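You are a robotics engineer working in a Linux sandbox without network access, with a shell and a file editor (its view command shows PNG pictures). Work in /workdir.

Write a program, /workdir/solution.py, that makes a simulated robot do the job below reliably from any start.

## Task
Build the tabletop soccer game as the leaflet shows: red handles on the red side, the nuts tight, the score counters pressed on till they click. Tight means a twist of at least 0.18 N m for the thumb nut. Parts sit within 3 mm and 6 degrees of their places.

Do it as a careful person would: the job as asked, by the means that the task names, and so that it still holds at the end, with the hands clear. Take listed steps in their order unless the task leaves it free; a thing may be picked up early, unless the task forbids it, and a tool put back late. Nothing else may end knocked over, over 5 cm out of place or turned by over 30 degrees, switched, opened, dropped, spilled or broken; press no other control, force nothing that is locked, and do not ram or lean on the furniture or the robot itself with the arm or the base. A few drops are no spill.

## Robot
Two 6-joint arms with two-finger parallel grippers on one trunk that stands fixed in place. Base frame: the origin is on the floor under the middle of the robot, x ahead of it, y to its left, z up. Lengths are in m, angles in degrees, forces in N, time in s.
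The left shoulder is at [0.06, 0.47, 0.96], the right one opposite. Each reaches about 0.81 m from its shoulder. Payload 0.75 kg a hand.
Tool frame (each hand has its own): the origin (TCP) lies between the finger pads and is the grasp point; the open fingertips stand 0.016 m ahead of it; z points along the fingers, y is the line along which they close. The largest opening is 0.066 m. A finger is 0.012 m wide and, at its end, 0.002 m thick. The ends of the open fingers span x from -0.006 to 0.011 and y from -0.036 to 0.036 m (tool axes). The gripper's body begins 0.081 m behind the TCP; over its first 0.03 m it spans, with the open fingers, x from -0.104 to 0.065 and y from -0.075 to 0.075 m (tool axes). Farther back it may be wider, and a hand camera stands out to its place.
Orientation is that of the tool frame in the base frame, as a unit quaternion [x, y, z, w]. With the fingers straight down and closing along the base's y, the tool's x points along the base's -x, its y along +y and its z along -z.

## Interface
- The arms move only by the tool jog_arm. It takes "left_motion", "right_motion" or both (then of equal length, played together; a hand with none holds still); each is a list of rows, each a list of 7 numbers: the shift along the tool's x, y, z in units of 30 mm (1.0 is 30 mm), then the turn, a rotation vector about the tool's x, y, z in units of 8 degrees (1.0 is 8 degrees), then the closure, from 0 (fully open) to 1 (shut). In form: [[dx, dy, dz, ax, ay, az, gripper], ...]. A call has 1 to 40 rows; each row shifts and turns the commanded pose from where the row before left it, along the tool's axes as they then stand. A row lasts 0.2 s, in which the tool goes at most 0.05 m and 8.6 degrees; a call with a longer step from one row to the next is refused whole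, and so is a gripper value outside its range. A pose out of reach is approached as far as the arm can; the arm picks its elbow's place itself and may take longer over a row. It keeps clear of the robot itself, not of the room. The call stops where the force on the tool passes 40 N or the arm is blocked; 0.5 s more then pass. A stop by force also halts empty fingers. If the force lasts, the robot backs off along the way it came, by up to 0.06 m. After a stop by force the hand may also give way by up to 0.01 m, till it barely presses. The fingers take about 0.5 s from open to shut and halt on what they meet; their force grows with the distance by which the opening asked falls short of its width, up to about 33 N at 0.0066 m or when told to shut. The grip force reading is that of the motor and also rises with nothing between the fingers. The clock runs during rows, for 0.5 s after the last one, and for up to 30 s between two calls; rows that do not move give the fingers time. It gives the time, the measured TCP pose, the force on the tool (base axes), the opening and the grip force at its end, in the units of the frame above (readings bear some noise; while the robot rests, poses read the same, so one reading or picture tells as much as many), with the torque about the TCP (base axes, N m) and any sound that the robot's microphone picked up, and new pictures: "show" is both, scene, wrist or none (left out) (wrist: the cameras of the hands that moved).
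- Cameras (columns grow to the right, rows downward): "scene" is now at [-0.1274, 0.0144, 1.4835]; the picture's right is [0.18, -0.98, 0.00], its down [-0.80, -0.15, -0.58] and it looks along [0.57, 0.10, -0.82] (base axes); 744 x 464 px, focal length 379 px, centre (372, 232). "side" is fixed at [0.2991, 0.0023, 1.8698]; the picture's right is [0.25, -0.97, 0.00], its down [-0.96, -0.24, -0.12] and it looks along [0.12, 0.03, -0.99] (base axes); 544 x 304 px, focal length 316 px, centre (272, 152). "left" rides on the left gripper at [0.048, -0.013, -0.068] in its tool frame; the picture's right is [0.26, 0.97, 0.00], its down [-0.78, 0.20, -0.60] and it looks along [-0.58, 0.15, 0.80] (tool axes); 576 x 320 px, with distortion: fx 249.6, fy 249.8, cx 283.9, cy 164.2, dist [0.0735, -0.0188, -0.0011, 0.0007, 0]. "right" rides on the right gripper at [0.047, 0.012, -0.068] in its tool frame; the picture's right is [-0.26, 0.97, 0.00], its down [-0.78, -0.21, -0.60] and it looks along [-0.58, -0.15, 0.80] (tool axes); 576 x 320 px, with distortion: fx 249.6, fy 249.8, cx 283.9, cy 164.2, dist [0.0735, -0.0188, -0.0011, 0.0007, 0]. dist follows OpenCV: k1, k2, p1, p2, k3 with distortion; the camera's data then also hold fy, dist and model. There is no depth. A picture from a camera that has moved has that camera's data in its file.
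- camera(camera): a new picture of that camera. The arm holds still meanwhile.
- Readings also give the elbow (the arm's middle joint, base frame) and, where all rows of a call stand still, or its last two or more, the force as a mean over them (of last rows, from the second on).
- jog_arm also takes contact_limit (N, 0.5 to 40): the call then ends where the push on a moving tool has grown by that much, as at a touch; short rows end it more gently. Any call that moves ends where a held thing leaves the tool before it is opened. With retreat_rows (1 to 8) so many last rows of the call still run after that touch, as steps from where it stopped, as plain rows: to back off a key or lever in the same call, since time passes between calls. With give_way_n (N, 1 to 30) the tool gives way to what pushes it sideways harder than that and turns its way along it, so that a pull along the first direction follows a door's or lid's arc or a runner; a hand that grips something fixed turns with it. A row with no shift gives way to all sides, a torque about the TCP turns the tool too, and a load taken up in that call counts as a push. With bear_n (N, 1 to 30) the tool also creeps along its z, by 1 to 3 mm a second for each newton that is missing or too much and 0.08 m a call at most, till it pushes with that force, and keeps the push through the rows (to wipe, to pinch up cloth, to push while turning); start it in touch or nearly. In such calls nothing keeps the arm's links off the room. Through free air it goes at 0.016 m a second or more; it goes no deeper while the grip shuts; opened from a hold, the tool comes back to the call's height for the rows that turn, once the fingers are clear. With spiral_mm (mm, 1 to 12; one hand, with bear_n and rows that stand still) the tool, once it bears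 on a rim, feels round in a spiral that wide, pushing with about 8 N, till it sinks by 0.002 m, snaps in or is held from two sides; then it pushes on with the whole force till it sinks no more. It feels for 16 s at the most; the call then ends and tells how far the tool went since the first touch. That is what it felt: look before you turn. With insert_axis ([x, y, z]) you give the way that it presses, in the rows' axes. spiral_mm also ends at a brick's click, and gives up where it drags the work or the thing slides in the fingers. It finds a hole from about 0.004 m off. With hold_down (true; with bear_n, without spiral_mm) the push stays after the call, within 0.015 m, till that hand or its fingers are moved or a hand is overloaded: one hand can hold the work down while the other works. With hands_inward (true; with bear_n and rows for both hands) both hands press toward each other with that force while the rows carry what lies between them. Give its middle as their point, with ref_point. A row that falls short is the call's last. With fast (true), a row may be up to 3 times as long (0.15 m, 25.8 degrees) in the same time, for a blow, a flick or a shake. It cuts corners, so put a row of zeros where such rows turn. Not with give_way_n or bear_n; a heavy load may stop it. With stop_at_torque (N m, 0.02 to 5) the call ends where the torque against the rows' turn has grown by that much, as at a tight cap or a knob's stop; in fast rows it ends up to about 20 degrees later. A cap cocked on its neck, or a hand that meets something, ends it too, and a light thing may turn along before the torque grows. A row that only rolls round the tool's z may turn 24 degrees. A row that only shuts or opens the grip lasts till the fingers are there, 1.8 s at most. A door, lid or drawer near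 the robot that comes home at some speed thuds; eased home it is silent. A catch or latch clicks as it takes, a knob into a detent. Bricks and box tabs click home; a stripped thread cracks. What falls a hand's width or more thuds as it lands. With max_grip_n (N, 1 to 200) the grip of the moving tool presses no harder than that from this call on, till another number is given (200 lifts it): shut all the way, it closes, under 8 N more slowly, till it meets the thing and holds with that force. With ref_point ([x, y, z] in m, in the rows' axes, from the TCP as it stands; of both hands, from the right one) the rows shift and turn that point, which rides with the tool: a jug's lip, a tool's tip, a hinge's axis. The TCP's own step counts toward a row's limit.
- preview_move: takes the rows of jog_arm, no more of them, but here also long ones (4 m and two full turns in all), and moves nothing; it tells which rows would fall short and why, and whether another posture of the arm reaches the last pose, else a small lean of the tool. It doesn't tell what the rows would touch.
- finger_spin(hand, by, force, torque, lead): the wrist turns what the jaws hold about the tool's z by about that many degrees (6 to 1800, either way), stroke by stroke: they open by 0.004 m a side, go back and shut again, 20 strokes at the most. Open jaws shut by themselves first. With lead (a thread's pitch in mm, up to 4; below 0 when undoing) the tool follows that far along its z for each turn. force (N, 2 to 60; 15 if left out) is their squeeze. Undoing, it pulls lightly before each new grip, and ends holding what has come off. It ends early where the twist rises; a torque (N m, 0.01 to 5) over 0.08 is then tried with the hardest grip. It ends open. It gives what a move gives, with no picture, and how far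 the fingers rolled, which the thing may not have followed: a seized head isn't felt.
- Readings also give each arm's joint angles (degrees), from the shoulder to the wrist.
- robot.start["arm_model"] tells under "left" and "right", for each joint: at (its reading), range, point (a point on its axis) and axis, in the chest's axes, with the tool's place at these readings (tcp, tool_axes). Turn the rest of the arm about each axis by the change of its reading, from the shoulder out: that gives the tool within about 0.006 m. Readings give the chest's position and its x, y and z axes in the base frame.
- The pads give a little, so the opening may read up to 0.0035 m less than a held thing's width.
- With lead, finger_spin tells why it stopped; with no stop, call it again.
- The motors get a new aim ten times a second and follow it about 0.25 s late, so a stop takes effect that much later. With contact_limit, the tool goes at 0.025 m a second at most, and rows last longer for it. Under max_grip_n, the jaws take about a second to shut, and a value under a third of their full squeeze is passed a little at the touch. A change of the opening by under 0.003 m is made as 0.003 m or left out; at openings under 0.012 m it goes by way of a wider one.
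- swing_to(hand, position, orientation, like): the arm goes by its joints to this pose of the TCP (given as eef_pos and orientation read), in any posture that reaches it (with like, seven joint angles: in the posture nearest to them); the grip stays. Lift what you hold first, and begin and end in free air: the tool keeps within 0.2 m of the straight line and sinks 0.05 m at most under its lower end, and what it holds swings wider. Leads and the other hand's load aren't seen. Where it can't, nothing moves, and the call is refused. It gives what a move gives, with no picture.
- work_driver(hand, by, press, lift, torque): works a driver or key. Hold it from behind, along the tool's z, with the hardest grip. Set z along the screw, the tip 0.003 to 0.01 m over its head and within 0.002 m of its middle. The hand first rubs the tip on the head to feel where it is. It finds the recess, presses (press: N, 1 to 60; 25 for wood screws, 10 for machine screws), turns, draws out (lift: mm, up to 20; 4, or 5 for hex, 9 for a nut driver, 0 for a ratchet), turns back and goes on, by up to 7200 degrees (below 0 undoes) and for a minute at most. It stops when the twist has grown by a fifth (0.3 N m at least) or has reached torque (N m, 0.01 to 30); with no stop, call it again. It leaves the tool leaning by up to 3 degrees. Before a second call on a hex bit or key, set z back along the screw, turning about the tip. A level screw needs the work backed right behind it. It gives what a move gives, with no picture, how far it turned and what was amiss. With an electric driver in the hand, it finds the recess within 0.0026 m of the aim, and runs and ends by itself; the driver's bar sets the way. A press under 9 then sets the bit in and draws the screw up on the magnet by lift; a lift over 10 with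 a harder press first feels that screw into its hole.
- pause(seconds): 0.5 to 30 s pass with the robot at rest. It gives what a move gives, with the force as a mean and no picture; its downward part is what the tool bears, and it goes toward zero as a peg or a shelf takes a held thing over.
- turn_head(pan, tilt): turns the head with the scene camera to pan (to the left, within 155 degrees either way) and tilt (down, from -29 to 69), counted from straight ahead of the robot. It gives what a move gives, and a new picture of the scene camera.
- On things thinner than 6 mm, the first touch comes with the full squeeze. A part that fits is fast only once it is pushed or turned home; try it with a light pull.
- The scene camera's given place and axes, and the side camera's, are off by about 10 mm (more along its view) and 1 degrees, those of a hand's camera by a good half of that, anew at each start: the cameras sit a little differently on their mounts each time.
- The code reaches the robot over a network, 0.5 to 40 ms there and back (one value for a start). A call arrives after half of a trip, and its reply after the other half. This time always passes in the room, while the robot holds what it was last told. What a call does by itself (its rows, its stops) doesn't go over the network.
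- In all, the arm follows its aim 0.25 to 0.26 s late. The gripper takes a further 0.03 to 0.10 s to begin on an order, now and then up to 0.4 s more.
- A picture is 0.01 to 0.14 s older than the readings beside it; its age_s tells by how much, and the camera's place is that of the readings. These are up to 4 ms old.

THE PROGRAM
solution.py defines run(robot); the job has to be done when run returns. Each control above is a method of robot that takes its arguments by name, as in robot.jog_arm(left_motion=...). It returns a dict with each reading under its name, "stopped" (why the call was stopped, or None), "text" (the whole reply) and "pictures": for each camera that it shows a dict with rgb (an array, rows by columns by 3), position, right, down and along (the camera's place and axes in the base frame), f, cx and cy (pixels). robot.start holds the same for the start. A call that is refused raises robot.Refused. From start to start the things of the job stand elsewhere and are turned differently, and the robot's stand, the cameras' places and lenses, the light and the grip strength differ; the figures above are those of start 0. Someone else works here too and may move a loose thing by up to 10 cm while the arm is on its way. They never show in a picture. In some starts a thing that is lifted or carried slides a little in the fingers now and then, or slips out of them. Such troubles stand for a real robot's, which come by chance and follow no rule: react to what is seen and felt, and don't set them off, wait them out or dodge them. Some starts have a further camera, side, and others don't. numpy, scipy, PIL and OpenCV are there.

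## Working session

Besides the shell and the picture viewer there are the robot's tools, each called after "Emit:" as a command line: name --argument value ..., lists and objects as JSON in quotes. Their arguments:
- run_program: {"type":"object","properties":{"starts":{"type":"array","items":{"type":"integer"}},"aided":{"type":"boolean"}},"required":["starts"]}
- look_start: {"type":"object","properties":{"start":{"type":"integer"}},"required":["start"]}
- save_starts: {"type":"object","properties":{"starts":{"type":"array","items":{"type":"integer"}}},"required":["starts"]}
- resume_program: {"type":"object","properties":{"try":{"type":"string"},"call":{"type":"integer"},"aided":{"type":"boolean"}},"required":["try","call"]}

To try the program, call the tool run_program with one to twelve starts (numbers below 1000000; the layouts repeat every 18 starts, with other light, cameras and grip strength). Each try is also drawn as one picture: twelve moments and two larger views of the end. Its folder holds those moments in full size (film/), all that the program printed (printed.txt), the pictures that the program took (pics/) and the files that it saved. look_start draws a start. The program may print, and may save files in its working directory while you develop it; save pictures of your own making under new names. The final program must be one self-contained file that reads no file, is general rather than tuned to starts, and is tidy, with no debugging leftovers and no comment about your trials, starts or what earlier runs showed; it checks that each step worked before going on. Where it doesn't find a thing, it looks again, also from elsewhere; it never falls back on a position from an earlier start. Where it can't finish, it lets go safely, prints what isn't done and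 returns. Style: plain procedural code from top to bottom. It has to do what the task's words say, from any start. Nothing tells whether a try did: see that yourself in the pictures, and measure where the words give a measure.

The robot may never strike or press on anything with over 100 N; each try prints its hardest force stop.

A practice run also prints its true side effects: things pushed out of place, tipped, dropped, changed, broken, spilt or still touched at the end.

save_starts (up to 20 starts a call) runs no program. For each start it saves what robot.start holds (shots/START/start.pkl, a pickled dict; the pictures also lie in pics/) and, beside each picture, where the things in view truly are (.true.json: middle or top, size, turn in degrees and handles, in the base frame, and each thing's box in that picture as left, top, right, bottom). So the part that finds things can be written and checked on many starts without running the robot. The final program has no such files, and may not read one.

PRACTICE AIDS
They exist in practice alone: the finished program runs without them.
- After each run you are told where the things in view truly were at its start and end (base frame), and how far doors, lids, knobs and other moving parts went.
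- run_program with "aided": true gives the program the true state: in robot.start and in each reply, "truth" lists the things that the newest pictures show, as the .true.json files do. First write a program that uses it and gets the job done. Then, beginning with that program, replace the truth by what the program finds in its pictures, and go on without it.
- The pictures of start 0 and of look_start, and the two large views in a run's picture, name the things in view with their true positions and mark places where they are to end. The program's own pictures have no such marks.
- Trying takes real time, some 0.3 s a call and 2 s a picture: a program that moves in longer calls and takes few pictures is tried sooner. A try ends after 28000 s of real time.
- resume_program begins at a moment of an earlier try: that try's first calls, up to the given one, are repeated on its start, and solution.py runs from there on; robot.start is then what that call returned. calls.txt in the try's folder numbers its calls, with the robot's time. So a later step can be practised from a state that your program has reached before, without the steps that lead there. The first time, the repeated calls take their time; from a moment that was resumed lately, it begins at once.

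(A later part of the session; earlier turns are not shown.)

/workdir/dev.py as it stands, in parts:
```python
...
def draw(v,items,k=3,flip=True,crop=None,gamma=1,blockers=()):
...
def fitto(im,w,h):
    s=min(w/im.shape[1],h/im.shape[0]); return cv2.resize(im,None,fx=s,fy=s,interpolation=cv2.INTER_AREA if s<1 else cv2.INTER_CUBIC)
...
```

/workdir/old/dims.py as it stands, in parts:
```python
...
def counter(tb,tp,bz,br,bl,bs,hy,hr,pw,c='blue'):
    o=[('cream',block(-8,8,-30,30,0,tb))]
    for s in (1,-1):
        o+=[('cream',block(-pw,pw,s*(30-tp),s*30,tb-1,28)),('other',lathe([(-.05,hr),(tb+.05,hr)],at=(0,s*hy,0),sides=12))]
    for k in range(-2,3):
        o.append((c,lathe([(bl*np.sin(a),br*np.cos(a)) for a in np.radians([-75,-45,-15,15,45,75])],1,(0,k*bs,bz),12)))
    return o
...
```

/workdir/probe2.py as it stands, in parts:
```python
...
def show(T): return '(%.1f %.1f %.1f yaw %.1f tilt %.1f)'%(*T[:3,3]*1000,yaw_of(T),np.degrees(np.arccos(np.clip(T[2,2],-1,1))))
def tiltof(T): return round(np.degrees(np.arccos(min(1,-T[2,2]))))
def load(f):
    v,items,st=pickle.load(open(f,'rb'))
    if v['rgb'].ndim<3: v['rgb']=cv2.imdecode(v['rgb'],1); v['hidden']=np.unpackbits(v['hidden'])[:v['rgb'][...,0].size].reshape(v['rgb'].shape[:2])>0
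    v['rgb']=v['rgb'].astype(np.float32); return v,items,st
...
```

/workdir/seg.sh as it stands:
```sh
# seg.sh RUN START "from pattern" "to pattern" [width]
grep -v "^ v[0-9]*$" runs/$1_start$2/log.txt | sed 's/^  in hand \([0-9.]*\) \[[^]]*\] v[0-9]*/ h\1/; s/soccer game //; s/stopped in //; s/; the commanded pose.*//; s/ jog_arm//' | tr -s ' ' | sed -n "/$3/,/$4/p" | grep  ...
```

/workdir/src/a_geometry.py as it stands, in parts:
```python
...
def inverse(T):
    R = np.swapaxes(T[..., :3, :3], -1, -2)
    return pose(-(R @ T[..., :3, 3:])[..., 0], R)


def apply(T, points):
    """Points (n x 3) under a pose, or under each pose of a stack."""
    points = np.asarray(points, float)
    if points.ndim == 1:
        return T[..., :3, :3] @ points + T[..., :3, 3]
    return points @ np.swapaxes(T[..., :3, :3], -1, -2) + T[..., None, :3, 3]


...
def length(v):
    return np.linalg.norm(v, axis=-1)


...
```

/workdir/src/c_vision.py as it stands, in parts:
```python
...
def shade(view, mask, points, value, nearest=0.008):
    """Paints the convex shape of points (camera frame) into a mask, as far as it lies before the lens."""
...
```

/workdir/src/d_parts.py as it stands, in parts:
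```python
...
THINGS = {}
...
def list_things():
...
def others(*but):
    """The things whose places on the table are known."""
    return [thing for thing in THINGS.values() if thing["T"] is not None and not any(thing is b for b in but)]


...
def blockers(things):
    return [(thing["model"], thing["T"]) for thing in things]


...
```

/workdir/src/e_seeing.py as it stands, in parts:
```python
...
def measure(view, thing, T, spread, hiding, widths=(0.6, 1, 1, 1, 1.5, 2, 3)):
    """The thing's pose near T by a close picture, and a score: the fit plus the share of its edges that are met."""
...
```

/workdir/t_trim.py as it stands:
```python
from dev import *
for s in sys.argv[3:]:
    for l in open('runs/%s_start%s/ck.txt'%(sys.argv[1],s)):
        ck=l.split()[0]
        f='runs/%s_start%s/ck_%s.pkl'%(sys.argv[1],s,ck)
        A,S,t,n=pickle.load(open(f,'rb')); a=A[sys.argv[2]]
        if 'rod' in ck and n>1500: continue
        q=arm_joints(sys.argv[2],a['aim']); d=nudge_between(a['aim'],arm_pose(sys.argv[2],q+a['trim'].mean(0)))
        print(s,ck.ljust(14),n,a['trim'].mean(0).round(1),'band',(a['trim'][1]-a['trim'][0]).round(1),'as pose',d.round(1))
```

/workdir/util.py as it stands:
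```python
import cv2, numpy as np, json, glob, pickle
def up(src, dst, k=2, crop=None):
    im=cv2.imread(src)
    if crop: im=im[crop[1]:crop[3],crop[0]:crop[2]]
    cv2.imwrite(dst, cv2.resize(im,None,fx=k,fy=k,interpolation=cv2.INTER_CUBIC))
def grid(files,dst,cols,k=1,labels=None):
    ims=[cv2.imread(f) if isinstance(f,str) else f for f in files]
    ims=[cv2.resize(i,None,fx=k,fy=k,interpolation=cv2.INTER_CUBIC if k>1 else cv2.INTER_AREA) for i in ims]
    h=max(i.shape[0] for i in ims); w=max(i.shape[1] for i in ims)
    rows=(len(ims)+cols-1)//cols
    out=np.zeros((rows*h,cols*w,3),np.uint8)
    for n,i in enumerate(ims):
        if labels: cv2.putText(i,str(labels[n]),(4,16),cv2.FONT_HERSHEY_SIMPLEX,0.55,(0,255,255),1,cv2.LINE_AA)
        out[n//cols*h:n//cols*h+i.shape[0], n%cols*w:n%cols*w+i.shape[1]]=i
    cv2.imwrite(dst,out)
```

```bash
cd /workdir; sed -n 694,712p runs/042_start40/log.txt | cut -c1-200; grep -h -A12 "counter right .* w60 (.* 820.0" runs/04[02]_start*/log.txt | grep "set down\|in hand" | cut -c1-200 | paste - - | sed 's/  */ /g' | head -60; grep -B1 swing_to runs/042_start37/calls.txt | head -20
```

```text
seating red counter: across 429.5 above -79.2
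plan red counter right 6.2 0.0 31 60 w60 (465.8 43.1 820.0 yaw 179.0 tilt 0.0) False
  hover 1.32 [-1.7  0.9  0.2 -1.4  0.8 -0.2]
 v243
  down [ 1.3  0.8  0.9  0.2 -0.3 -0.4] [1.0, -1.6, -0.1]
  shut 0.0593 [-0.4, -1.6, 1.7]
  in hand 1.06 [ 0.6  0.4 -1.7 -0.5  1.8  0. ] v244    feel 1.2/2 0.4/3 1.1/2 1.9/2 1.4/2 1.9/2 2.8/4 4.3/4 drift [ 2.5 -0.5]
  set down 5.3
   TRUE 1926 red score counter [ 0.48 -0.01  0.75] 151.0 90 moved 199
look red counter 0.7 (465.8 43.1 820.0 yaw 179.0 tilt 0.0)
    seen box 1.6 (384.5 18.5 740.0 yaw -91.0 tilt 0.3) [-0.  1. -0.]
 v245
    seen red counter 1.13 (481.3 -8.2 748.5 yaw 144.1 tilt 96.1) [ 29. -55. -87.]
look red counter 1.13 (481.3 -8.2 748.5 yaw 144.1 tilt 96.1)
 v246
    seen red counter 1.16 (480.2 -6.5 747.0 yaw 104.6 tilt 94.9) [-1.  1. -1.]
look red counter 1.16 (480.2 -6.5 747.0 yaw 104.6 tilt 94.9)
 v247
seating red counter: across 209.0 above -88.4
 in hand 1.17 [-0.6 0.4 -0.7 0.9 -0.4 0.4] v241 feel -1.4/1 -0.0/2 1.7/3 3.2/4 drift [-0.3 1.4]	 set down 5.1
 in hand 0.99 [ 0.1 -0. 0.2 1.2 0.2 0.4] v242 feel 1.0/1 0.1/2 0.5/2 2.0/5 3.5/4 drift [0.7 0.8]	 set down 5.5
 in hand 1.0 [ 0.4 0.2 -0.4 -0.3 -0.5 -0.4] v262 feel -0.3/3 -0.3/3 1.3/4 2.7/5 4.2/6 drift [1.4 1.6]	 set down 5.5
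 in hand 1.15 [ 0.7 0.1 1.1 0.4 -1. 0.2] v245 feel -1.4/1 -1.1/1 -0.5/4 1.0/6 2.6/6 drift [1.3 1.3]	 set down 4.4
 in hand 1.15 [-0.2 -0.2 -0.7 1.2 -0.1 0.8] v213 feel 0.7/7 2.4/6 3.9/6 drift [-0.1 -0.4]	 set down 4.7
 in hand 1.05 [ 3.3 0.5 -4.4 -1. 8.2 -0.6] v241 feel 3.7/3 3.0/3 4.0/2 4.1/3 4.8/3 6.2/4 7.7/5 drift [2. 2.4]	 set down 4.3
 in hand 0.95 [-5.1 0.2 4.3 -0.5 1.2 0.3] v225 feel -2.0/2 -1.9/2 -5.5/1 -4.6/4 -3.1/4 -1.6/4 -0.2/7 1.3/8 drift [-0.2 -0.1]	 set down 4.8
 in hand 0.97 [ 0.9 -0.2 0.8 -0.2 4.1 0.1] v248 feel -0.0/2 -0.3/2 -2.4/1 -1.0/1 0.3/2 0.1/4 1.6/4 3.1/4 drift [ 0.1 -0. ]	 set down 4.5
 in hand 1.09 [ 1.2 0.3 -2.1 0.6 -1. 0.7] v233 feel 2.4/2 4.1/2 3.0/3 4.1/2 4.0/2 4.9/4 6.3/5 drift [0.6 1. ]	 set down 5.0
 in hand 1.03 [-0.6 -0.7 1.4 0.2 0.5 0. ] v274 feel -1.6/3 -2.9/2 -1.4/2 -0.1/2 1.5/3 2.9/5 drift [0.1 1. ]	 set down 4.0
 in hand 1.14 [ 1.3 0.2 -2. 0.6 3.7 0.3] v233 feel -1.7/2 0.3/3 1.0/3 2.3/5 3.8/6 drift [1. 1.7]	 set down 4.8
 in hand 1.13 [ 0.3 -0. -0.7 -0.6 -0.1 -0.5] v254 feel -1.6/1 -1.6/3 -0.1/4 1.4/5 2.9/5 drift [-0. -0.3]	 set down 5.0
 in hand 1.0 [-0. -0.3 -0.6 1.6 -0.7 0.7] v246 feel -2.5/3 -1.1/4 0.7/4 2.1/5 3.6/7 drift [2. 0.5]	 set down 4.0
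 in hand 0.96 [ 1.9 0.3 -3.9 0.3 4.5 0.2] v230 feel 2.5/1 -0.1/3 1.4/4 2.7/5 drift [1.2 1.1]	 set down 5.0
 in hand 1.06 [ 0.6 0.4 -1.7 -0.5 1.8 0. ] v244 feel 1.2/2 0.4/3 1.1/2 1.9/2 1.4/2 1.9/2 2.8/4 4.3/4 drift [ 2.5 -0.5]	 set down 5.3
 in hand 1.01 [ 0.7 0. -1.1 0.1 -0.4 0.2] v211 feel 0.6/3 0.2/2 -0.9/3 0.5/4 1.9/5 3.3/7 drift [0.1 0.5]	 set down 4.6
 in hand 1.06 [ 0.7 0.2 -1.2 -0.7 -0.3 -0.4] v230 feel 1.4/2 -0.1/2 0.7/3 2.2/5 3.6/6 drift [0.6 0.2]	 set down 4.5
 in hand 1.05 [ 0.3 -0. -0.7 -0.3 -0.1 0.2] v208 feel 1.7/1 1.4/1 0.5/2 0.8/4 2.3/6 3.9/3 drift [1. 0.4]	 set down 4.4
 in hand 0.99 [ 0.5 0.1 -2. 0.7 0.1 -0.3] v214 feel -2.4/2 -1.2/2 0.2/6 1.7/6 3.1/6 drift [1.5 1.2]	 set down 5.1
 in hand 0.98 [ 0.6 0.3 -1.3 -0.3 0.1 -0.4] v232 feel 1.8/2 2.2/2 0.6/2 1.6/2 1.4/1 2.7/3 4.2/4 drift [ 0.9 -0.1]	 set down 4.1
 in hand 0.98 [-0.3 -0. 0.6 0.6 2.1 0.2] v224 feel -1.2/1 -0.8/3 0.6/4 2.1/2 3.5/4 drift [ 1.2 -0.1]	 set down 4.3
 in hand 1.04 [-1.1 0.3 2.7 -1. -2. -0.5] v243 feel 1.1/8 2.3/11 drift [2.1 1.4]	 set down 4.9
 in hand 1.12 [-0.3 -0.2 0.6 1.3 -0.1 0.3] v261 feel 0.1/1 0.3/2 1.3/2 2.8/5 drift [1.1 0.8]	 set down 5.0
1 0.8 s swing_to
2 1.5 s swing_to
--
256 669.1 s jog_arm
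257 669.8 s swing_to
--
518 1223.7 s jog_arm
519 1224.4 s swing_to
--
1878 3044.9 s jog_arm
1879 3045.7 s swing_to
```

```bash
cd /workdir && cat > t_v.py <<'E'
from dev import *
list_things(); ims=[]
for f in sys.argv[1:]:
    f=glob.glob('runs/%s/view_%s*'%tuple(f.split(':')))[0]
    v,items,st=load(f)
    its=[(THINGS[n]['model'],T) for n,T in items]+[(THINGS[n]['model'],t['T']) for n,t in st.items() if n.startswith('rail') and t['T'] is not None]
    ims.append(fitto(draw(v,its,3,gamma=.7,blockers=its),900,600)); print(f,[(n,show(T)) for n,T in items][:1],show(v['tool']))
grid(ims,'v/v.png',2)
E
python t_v.py 042_start40:244 042_start40:245 042_start40:247 042_start47:232
```

```text
runs/042_start40/view_244_hand_red_counter.pkl [('red counter', '(468.7 42.3 833.0 yaw 179.0 tilt 1.6)')] (459.9 42.1 851.8 yaw 178.2 tilt 120.1)
runs/042_start40/view_245_look_red_counter.pkl [('box', '(384.5 18.5 740.0 yaw -91.0 tilt 0.3)')] (467.8 84.9 929.2 yaw -153.2 tilt 150.5)
runs/042_start40/view_247_look_red_counter.pkl [('box', '(382.9 17.7 739.6 yaw -90.9 tilt 0.1)')] (500.4 -70.7 874.3 yaw 55.7 tilt 150.6)
runs/042_start47/view_232_look_box.pkl [('box', '(367.8 30.5 740.2 yaw -89.3 tilt 0.1)')] (264.3 0.4 1013.8 yaw -150.1 tilt 165.2)
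```

View /workdir/v/v.png

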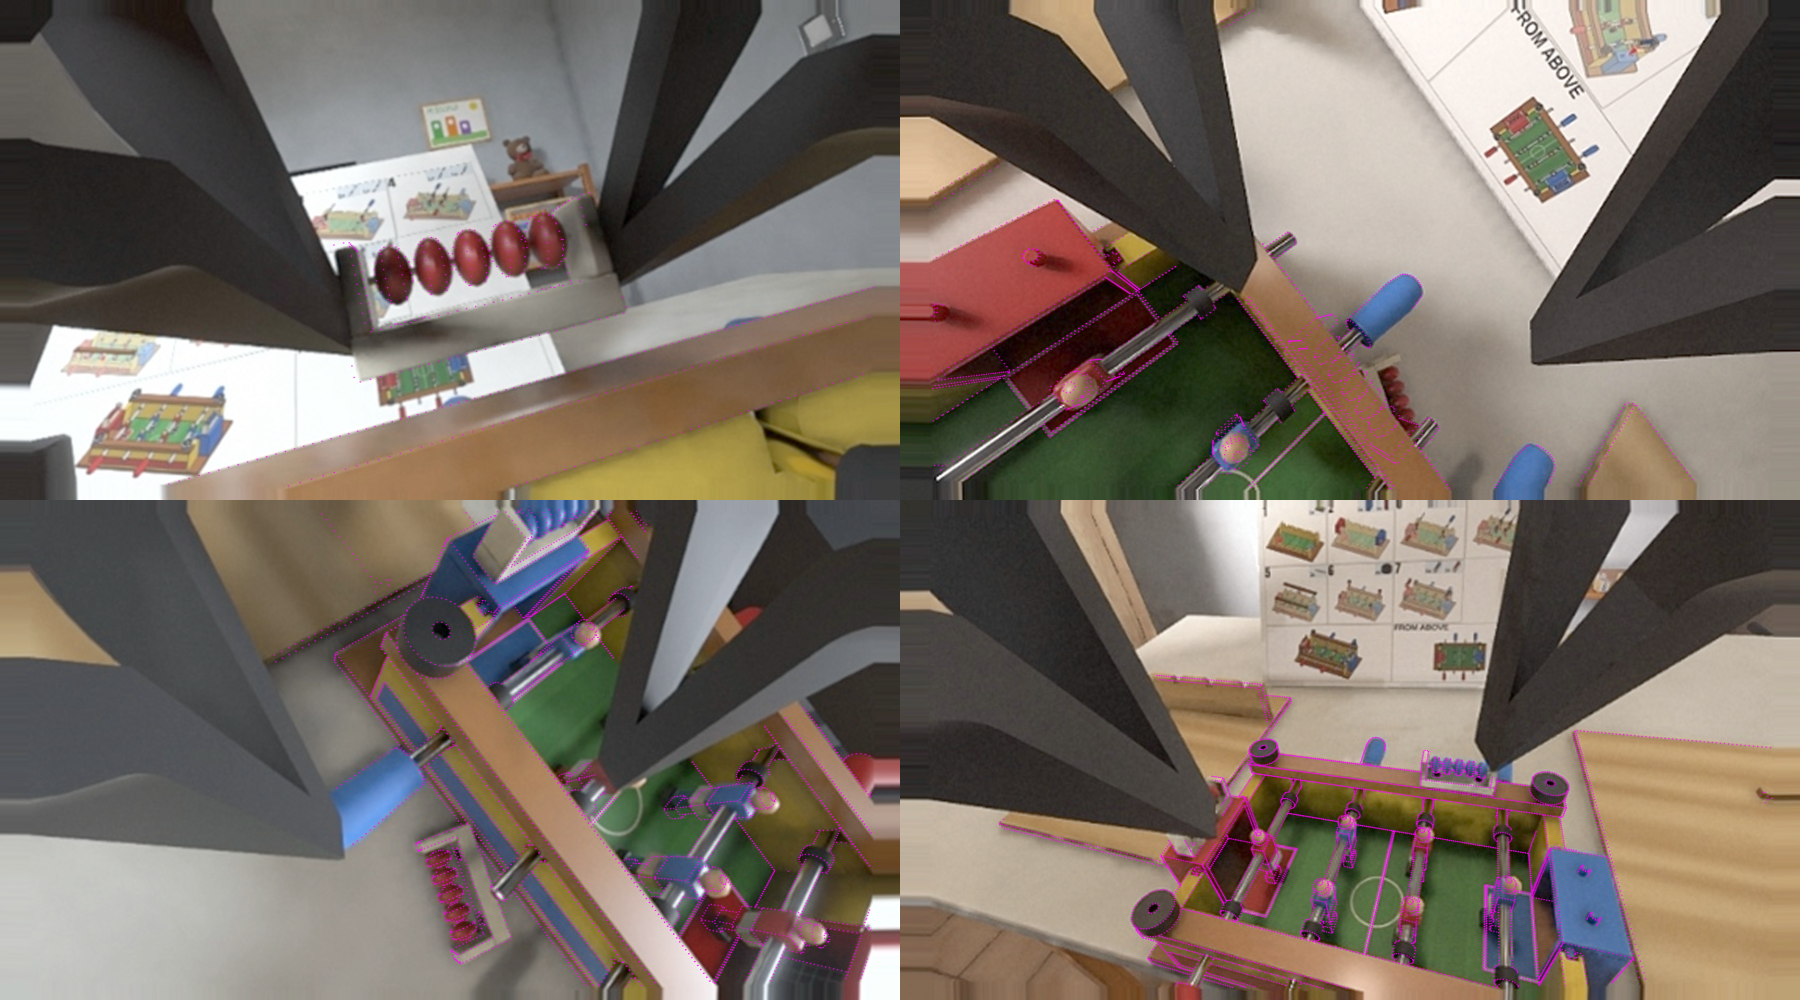

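```bash
cd /workdir && cat > t_railview.py <<'E'
from dev import *
list_things()
for f in sorted(glob.glob('runs/04[02]_start*/view_*hand_*counter.pkl')):
    v,items,st=load(f); n,T=items[0]
    B=st['box']['T']; p=apply(inverse(B),T[:3,3])
    if abs(abs(p[1])-.081)>.012 or p[2]<.08: continue
    for k in st: THINGS[k].update(st[k])
    for t in THINGS.values():
        if t['fitted']: t['T']=B@t['seat']
    box=THINGS['box']
    mask=np.zeros(v['hidden'].shape,np.uint8)
    for c in THINGS[n]['model']['corners']: shade(v,mask,apply(inverse(v['T'])@T,c),1)
    v['hidden']=v['hidden']|(cv2.dilate(mask,np.ones((7,7)))>0)
    mm=3; Tb,score=measure(v,box,B,np.diag([mm,mm,.5*mm,.15*mm,.15*mm,.3*mm]),blockers(others(box)))
    rail=min((THINGS['rail 1'],THINGS['rail 2']),key=lambda r:length(r['T'][:3,3]-T[:3,3]))
    Tr,s2=measure(v,rail,rail['T'],np.diag([mm,mm,.5*mm,.15*mm,.15*mm,.3*mm]),blockers(others(rail)))
    print(f[5:26],'lean',tiltof(v['tool']),'box %.2f'%score,((apply(Tb,p)-T[:3,3])*1000).round(1),'rail %.2f'%s2,((apply(Tr@inverse(rail['T']),T[:3,3])-T[:3,3])*1000).round(1))
E
python t_railview.py
```

```text
040_start1/view_241_h lean 50 box 1.45 [ 1.3 -2.2  0.8] rail 1.53 [-0.7 -0.1  2. ]
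040_start12/view_242_ lean 40 box 1.52 [1.2 0.4 1.6] rail 1.40 [-0.9  0.3  2.9]
040_start12/view_262_ lean 50 box 1.55 [ 1.2 -0.2  2. ] rail 1.46 [0.3 2.2 2.3]
040_start21/view_346_ lean 20 box 1.62 [ 1.2 -0.4 -0.1] rail 1.35 [ 1.6 -0.9  0.1]
040_start22/view_245_ lean 50 box 1.56 [-0.7  1.3  0.8] rail 1.60 [-0.7  3.6  1.2]
040_start23/view_213_ lean 49 box 1.73 [1.1 1.3 0.8] rail 1.36 [-1.2  3.2  1.4]
040_start28/view_241_ lean 60 box 1.45 [ 0.6  0.6 -0.4] rail 1.47 [-1.4  1.6  0.3]
040_start32/view_225_ lean 50 box 1.57 [ 0.3 -0.7  0.2] rail 1.29 [-0.5  0.7  0.5]
040_start32/view_248_ lean 49 box 1.59 [0.1 0.4 0.4] rail 1.29 [-0.9  2.2  0.8]
040_start6/view_249_h lean 60 box 1.31 [-1.   0.7  0.7] rail 1.46 [-0.5 -0.2  0.7]
040_start8/view_233_h lean 59 box 1.76 [ 2.9 -0.5  0.5] rail 1.53 [0.4 0.  1.3]
042_start36/view_274_ lean 50 box 1.56 [-1.   0.3  0.2] rail 1.50 [-3.2 -1.6  1.1]
042_start37/view_233_ lean 60 box 1.55 [-0.8 -1.4  0.8] rail 1.60 [-1.3 -1.5  0.9]
042_start37/view_254_ lean 50 box 1.44 [ 0.2 -2.   0.7] rail 1.58 [-0.5 -0.1  0.8]
042_start38/view_246_ lean 49 box 1.41 [-0.6  0.6 -0.2] rail 1.35 [-1.7  0.   0.3]
042_start39/view_230_ lean 60 box 1.33 [-0.9 -0.9  0.6] rail 1.44 [-2.5  1.6  1.3]
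042_start40/view_244_ lean 60 box 1.56 [0.2 0.4 0.2] rail 1.41 [-0.9  0.1  0.4]
042_start45/view_278_ lean 41 box 1.55 [-0.8  0.6  0.2] rail 1.67 [-1.3  0.1  1. ]
042_start47/view_211_ lean 49 box 1.59 [-0.5 -0.8  0.2] rail 1.39 [-1.7 -0.2  1.5]
042_start47/view_230_ lean 49 box 1.65 [-0.2  0.5  0.4] rail 1.38 [-1.   3.5  1.5]
042_start50/view_208_ lean 50 box 1.69 [-0.8  0.   0.4] rail 1.37 [-1.7  1.3  0.5]
042_start51/view_214_ lean 50 box 1.58 [ 1.  -1.1  0.4] rail 1.49 [-1.1  1.8  1.5]
042_start51/view_232_ lean 50 box 1.68 [-0.1  0.   0. ] rail 1.55 [-1.7  0.2 -0.4]
042_start52/view_224_ lean 49 box 1.73 [ 0.4 -0.6  0.6] rail 1.45 [0.  1.2 1.2]
042_start52/view_243_ lean 49 box 1.61 [-0.  -0.1  0.3] rail 1.41 [-0.6  0.1  0.9]
042_start53/view_261_ lean 49 box 1.66 [0.6 0.7 0.8] rail 1.36 [0.7 1.1 0.7]
```

```bash
cd /workdir && python t_trim.py 042 right 40 | tail -4;  python t_trim.py 042 left 45 | tail -4; sh seg.sh 042 45 "checkpoint blue_counter" "checkpoint red_counter" 150 | grep -v "^ *seen box\|look box" | head -50; ls runs/042_start45 | grep hover_red_c
```

```text
40 nut_1          1128 [ 0.   0.6 -0.6  0.   0.2  0.2] band [-0.1 -0.2 -0.4 -0.1  0.  -0.5] as pose [ 1.2  1.6 -1.8 -0.1  0.2 -0.2]
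40 nut_3          1471 [-0.   0.9 -1.7  0.1  0.9  0.1] band [-0.   0.5  0.4 -0.4  0.6 -0.5] as pose [ 4.3 -0.2  5.5  0.1  0.1 -0.2]
40 nut_4          1821 [-0.   1.  -1.1  0.1  0.6  0.5] band [ 0.1 -0.4 -0.1 -0.4 -0.2 -0.8] as pose [ 3.4  0.1  2.   0.2  0.4 -0.5]
40 blue_counter   1866 [-0.1  0.6 -0.8  0.1  0.2  0.2] band [-0.1 -0.  -0.7 -0.3 -0.4 -0.4] as pose [ 2.6  2.1  0.1  0.1  0.1 -0.3]
45 nut_4          1646 [-0.2  0.1 -0.3 -0.1 -0.1 -0.2] band [-0.   0.3 -0.6 -0.1 -0.1 -0.4] as pose [-0.9 -2.2  0.4 -0.3  0.   0. ]
45 nut_3          1980 [-0.1  0.2 -0.4 -0.4  0.1 -0.2] band [-0.2  0.5 -0.3 -0.3 -0.3 -0.5] as pose [ 0.  -2.3  0.2 -0.4  0.1  0.2]
45 blue_counter   2089 [-0.2  0.  -0.3 -0.2  0.1 -0.1] band [ 0.2  0.1 -0.8  0.1  0.1  0.2] as pose [ 1.  -1.5  1.3 -0.2 -0.2 -0. ]
45 red_counter    2331 [-0.2  0.  -0.2 -0.2  0.1 -0.3] band [-0.2  0.6 -0.3 -0.1 -0.3 -0. ] as pose [ 0.1 -2.2  1.1 -0.2  0.1  0.2]
== checkpoint blue_counter call 2089 clock 3271.8 cpu 365
 seen red counter 1.22 (344.0 -116.8 750.8 yaw -9.3 tilt 81.7) [-1. -0. -8.]
look red counter 1.22 (344.0 -116.8 750.8 yaw -9.3 tilt 81.7)
seating red counter: across 411.6 above -80.2
plan red counter right 12.2 0.1 10 0 w60 (396.3 -200.8 755.7 yaw -91.9 tilt 90.0) False
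 hover 1.29 [ 3. -0.1 -0.4 -1.3 -1.6 0.5]
 down [ 0.2 0.7 0.9 -0.2 -0.1 -0. ] [1.1, 2.3, 0.1]
 shut 0.0597 [0.1, -1.4, 0.1]
 h1.13 feel 0.5/1 0.0/2 1.4/4 2.9/8 drift [ 0.3 -0. ]
 set down 4.7
 TRUE 2115 red score counter [ 0.4 -0.19 0.76] 180.0 90 moved 86
look red counter 1.3 (395.5 -201.5 756.2 yaw 18.4 tilt 89.6)
seating red counter: across 487.9 above -77.3
plan red counter left 7.7 0.0 50 40 w60 (489.7 133.4 820.0 yaw -3.0 tilt 0.0) False
 hover 1.02 [ 1. -3.2 0.1 1.2 -2.3 -0.4]
 down [-0. -2.6 6.9 -0.5 -0.2 0. ] [2.5, -5.1, -0.3]
red counter: the fingers don't get down beside it
look red counter 1.28 (396.1 -201.9 756.2 yaw -157.0 tilt 89.9)
seating red counter: across 484.5 above -78.5
plan red counter left 9.9 0.0 50 40 w60 (488.9 129.9 820.0 yaw -3.0 tilt 0.0) False
 hover 1.02 [-0.1 -2.6 0.5 0.5 -0.9 -0.1]
 down [ 2. -2. 6.2 -0.4 -0.3 0.1] [1.9, -2.7, -0.8]
red counter: the fingers don't get down beside it
look red counter 1.31 (396.1 -202.3 756.4 yaw -178.8 tilt 89.4)
seating red counter: across 484.3 above -77.4
plan red counter left 11.6 0.0 49 40 w60 (489.2 129.3 820.0 yaw -3.0 tilt 0.0) False
 hover 0.99 [ 0.4 -2.8 0.4 0.1 -1.1 -0.6]
 down [ 1.1 -1.3 5.7 -0.4 0.1 0.1] [-5.3, 9.8, 2.6]
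red counter: the fingers don't get down beside it
look red counter 1.3 (396.3 -202.4 756.3 yaw -159.3 tilt 89.8)
seating red counter: across 484.7 above -77.3
plan red counter right 13.0 0.0 1 0 w60 (408.8 -109.7 755.9 yaw -32.0 tilt 90.0) False
 hover 1.25 [-0.8 -1.1 -0.4 0.5 -2.3 0.3]
 down [ 0.8 0.8 1.7 0.2 -0.1 0.1] [-2.3, -1.7, -0.5]
 shut 0.0593 [-2.0, -2.0, 0.1]
 h1.03 feel -0.0/2 -0.6/1 0.2/3 0.8/4 2.2/7 drift [0. 0.3]
 set down 4.6
 TRUE 2214 red score counter [ 0.4 -0.11 0.76] -1.0 90 moved 36
look red counter 1.23 (408.7 -109.3 755.7 yaw -152.2 tilt 90.9)
seating red counter: across 403.8 above -78.2
plan red counter right 9.6 0.0 51 40 w60 (418.9 -164.1 747.5 yaw -93.1 tilt 0.0) False
 hover 1.05 [-0.4 -0.4 0.5 -0.6 0.1 -0.5]
 down [ 0.6 1. -0.1 0.2 -0.2 -0.1] [-1.6, -1.2, -0.9]
 shut 0.0593 [0.0, -0.9, 1.1]
 h1.15 feel 2.6/2 0.7/3 1.7/7 3.2/7 drift [2.7 1.5]
 set down 6.8
 TRUE 2246 red score counter [ 0.43 -0.16 0.76] -92.0 0 moved 47
 seen red counter 1.27 (423.8 -161.0 746.5 yaw -92.1 tilt 0.6) [ 5. 3. -1.]
look red counter 1.27 (423.8 -161.0 746.5 yaw -92.1 tilt 0.6)
seating red counter: across 439.3 above -66.8
view_257_hover_red_counter.pkl
view_260_hover_red_counter.pkl
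view_263_hover_red_counter.pkl
view_266_hover_red_counter.pkl
view_269_hover_red_counter.pkl
view_273_hover_red_counter.pkl
view_277_hover_red_counter.pkl
view_281_hover_red_counter.pkl
```

```bash
cd /workdir && ls && wc -l src/*
```

```text
cache
cal14.pkl
dev.py
e1.py
e2.py
e3.py
ed.py
geo.py
lg.sh
m_0.py
m_box.py
m_x.py
main.py
mem.log
mk.sh
mkcache.py
old
pics
probe2.py
runs
seg.sh
shapefit.py
shots
solution.py
src
st_box.py
st_enter.py
st_feel.py
start0
sum.sh
t.py
t_box.py
t_ck.py
t_f49.py
t_fake.py
t_j.py
t_lay.py
t_nut.py
t_nuts.py
t_nutstart.py
t_plan.py
t_r15.py
t_railview.py
t_survey.py
t_trim.py
t_twin.py
t_v.py
t_w60.py
truth.py
util.py
v
vv.py
zoom.py
   140 src/a_geometry.py
   242 src/b_arms.py
   261 src/c_vision.py
   215 src/d_parts.py
   259 src/e_seeing.py
   260 src/f_moving.py
   185 src/h_planning.py
   181 src/i_handling.py
   152 src/ii_box.py
   270 src/j_fitting.py
   155 src/k_job.py
  2320 total
```

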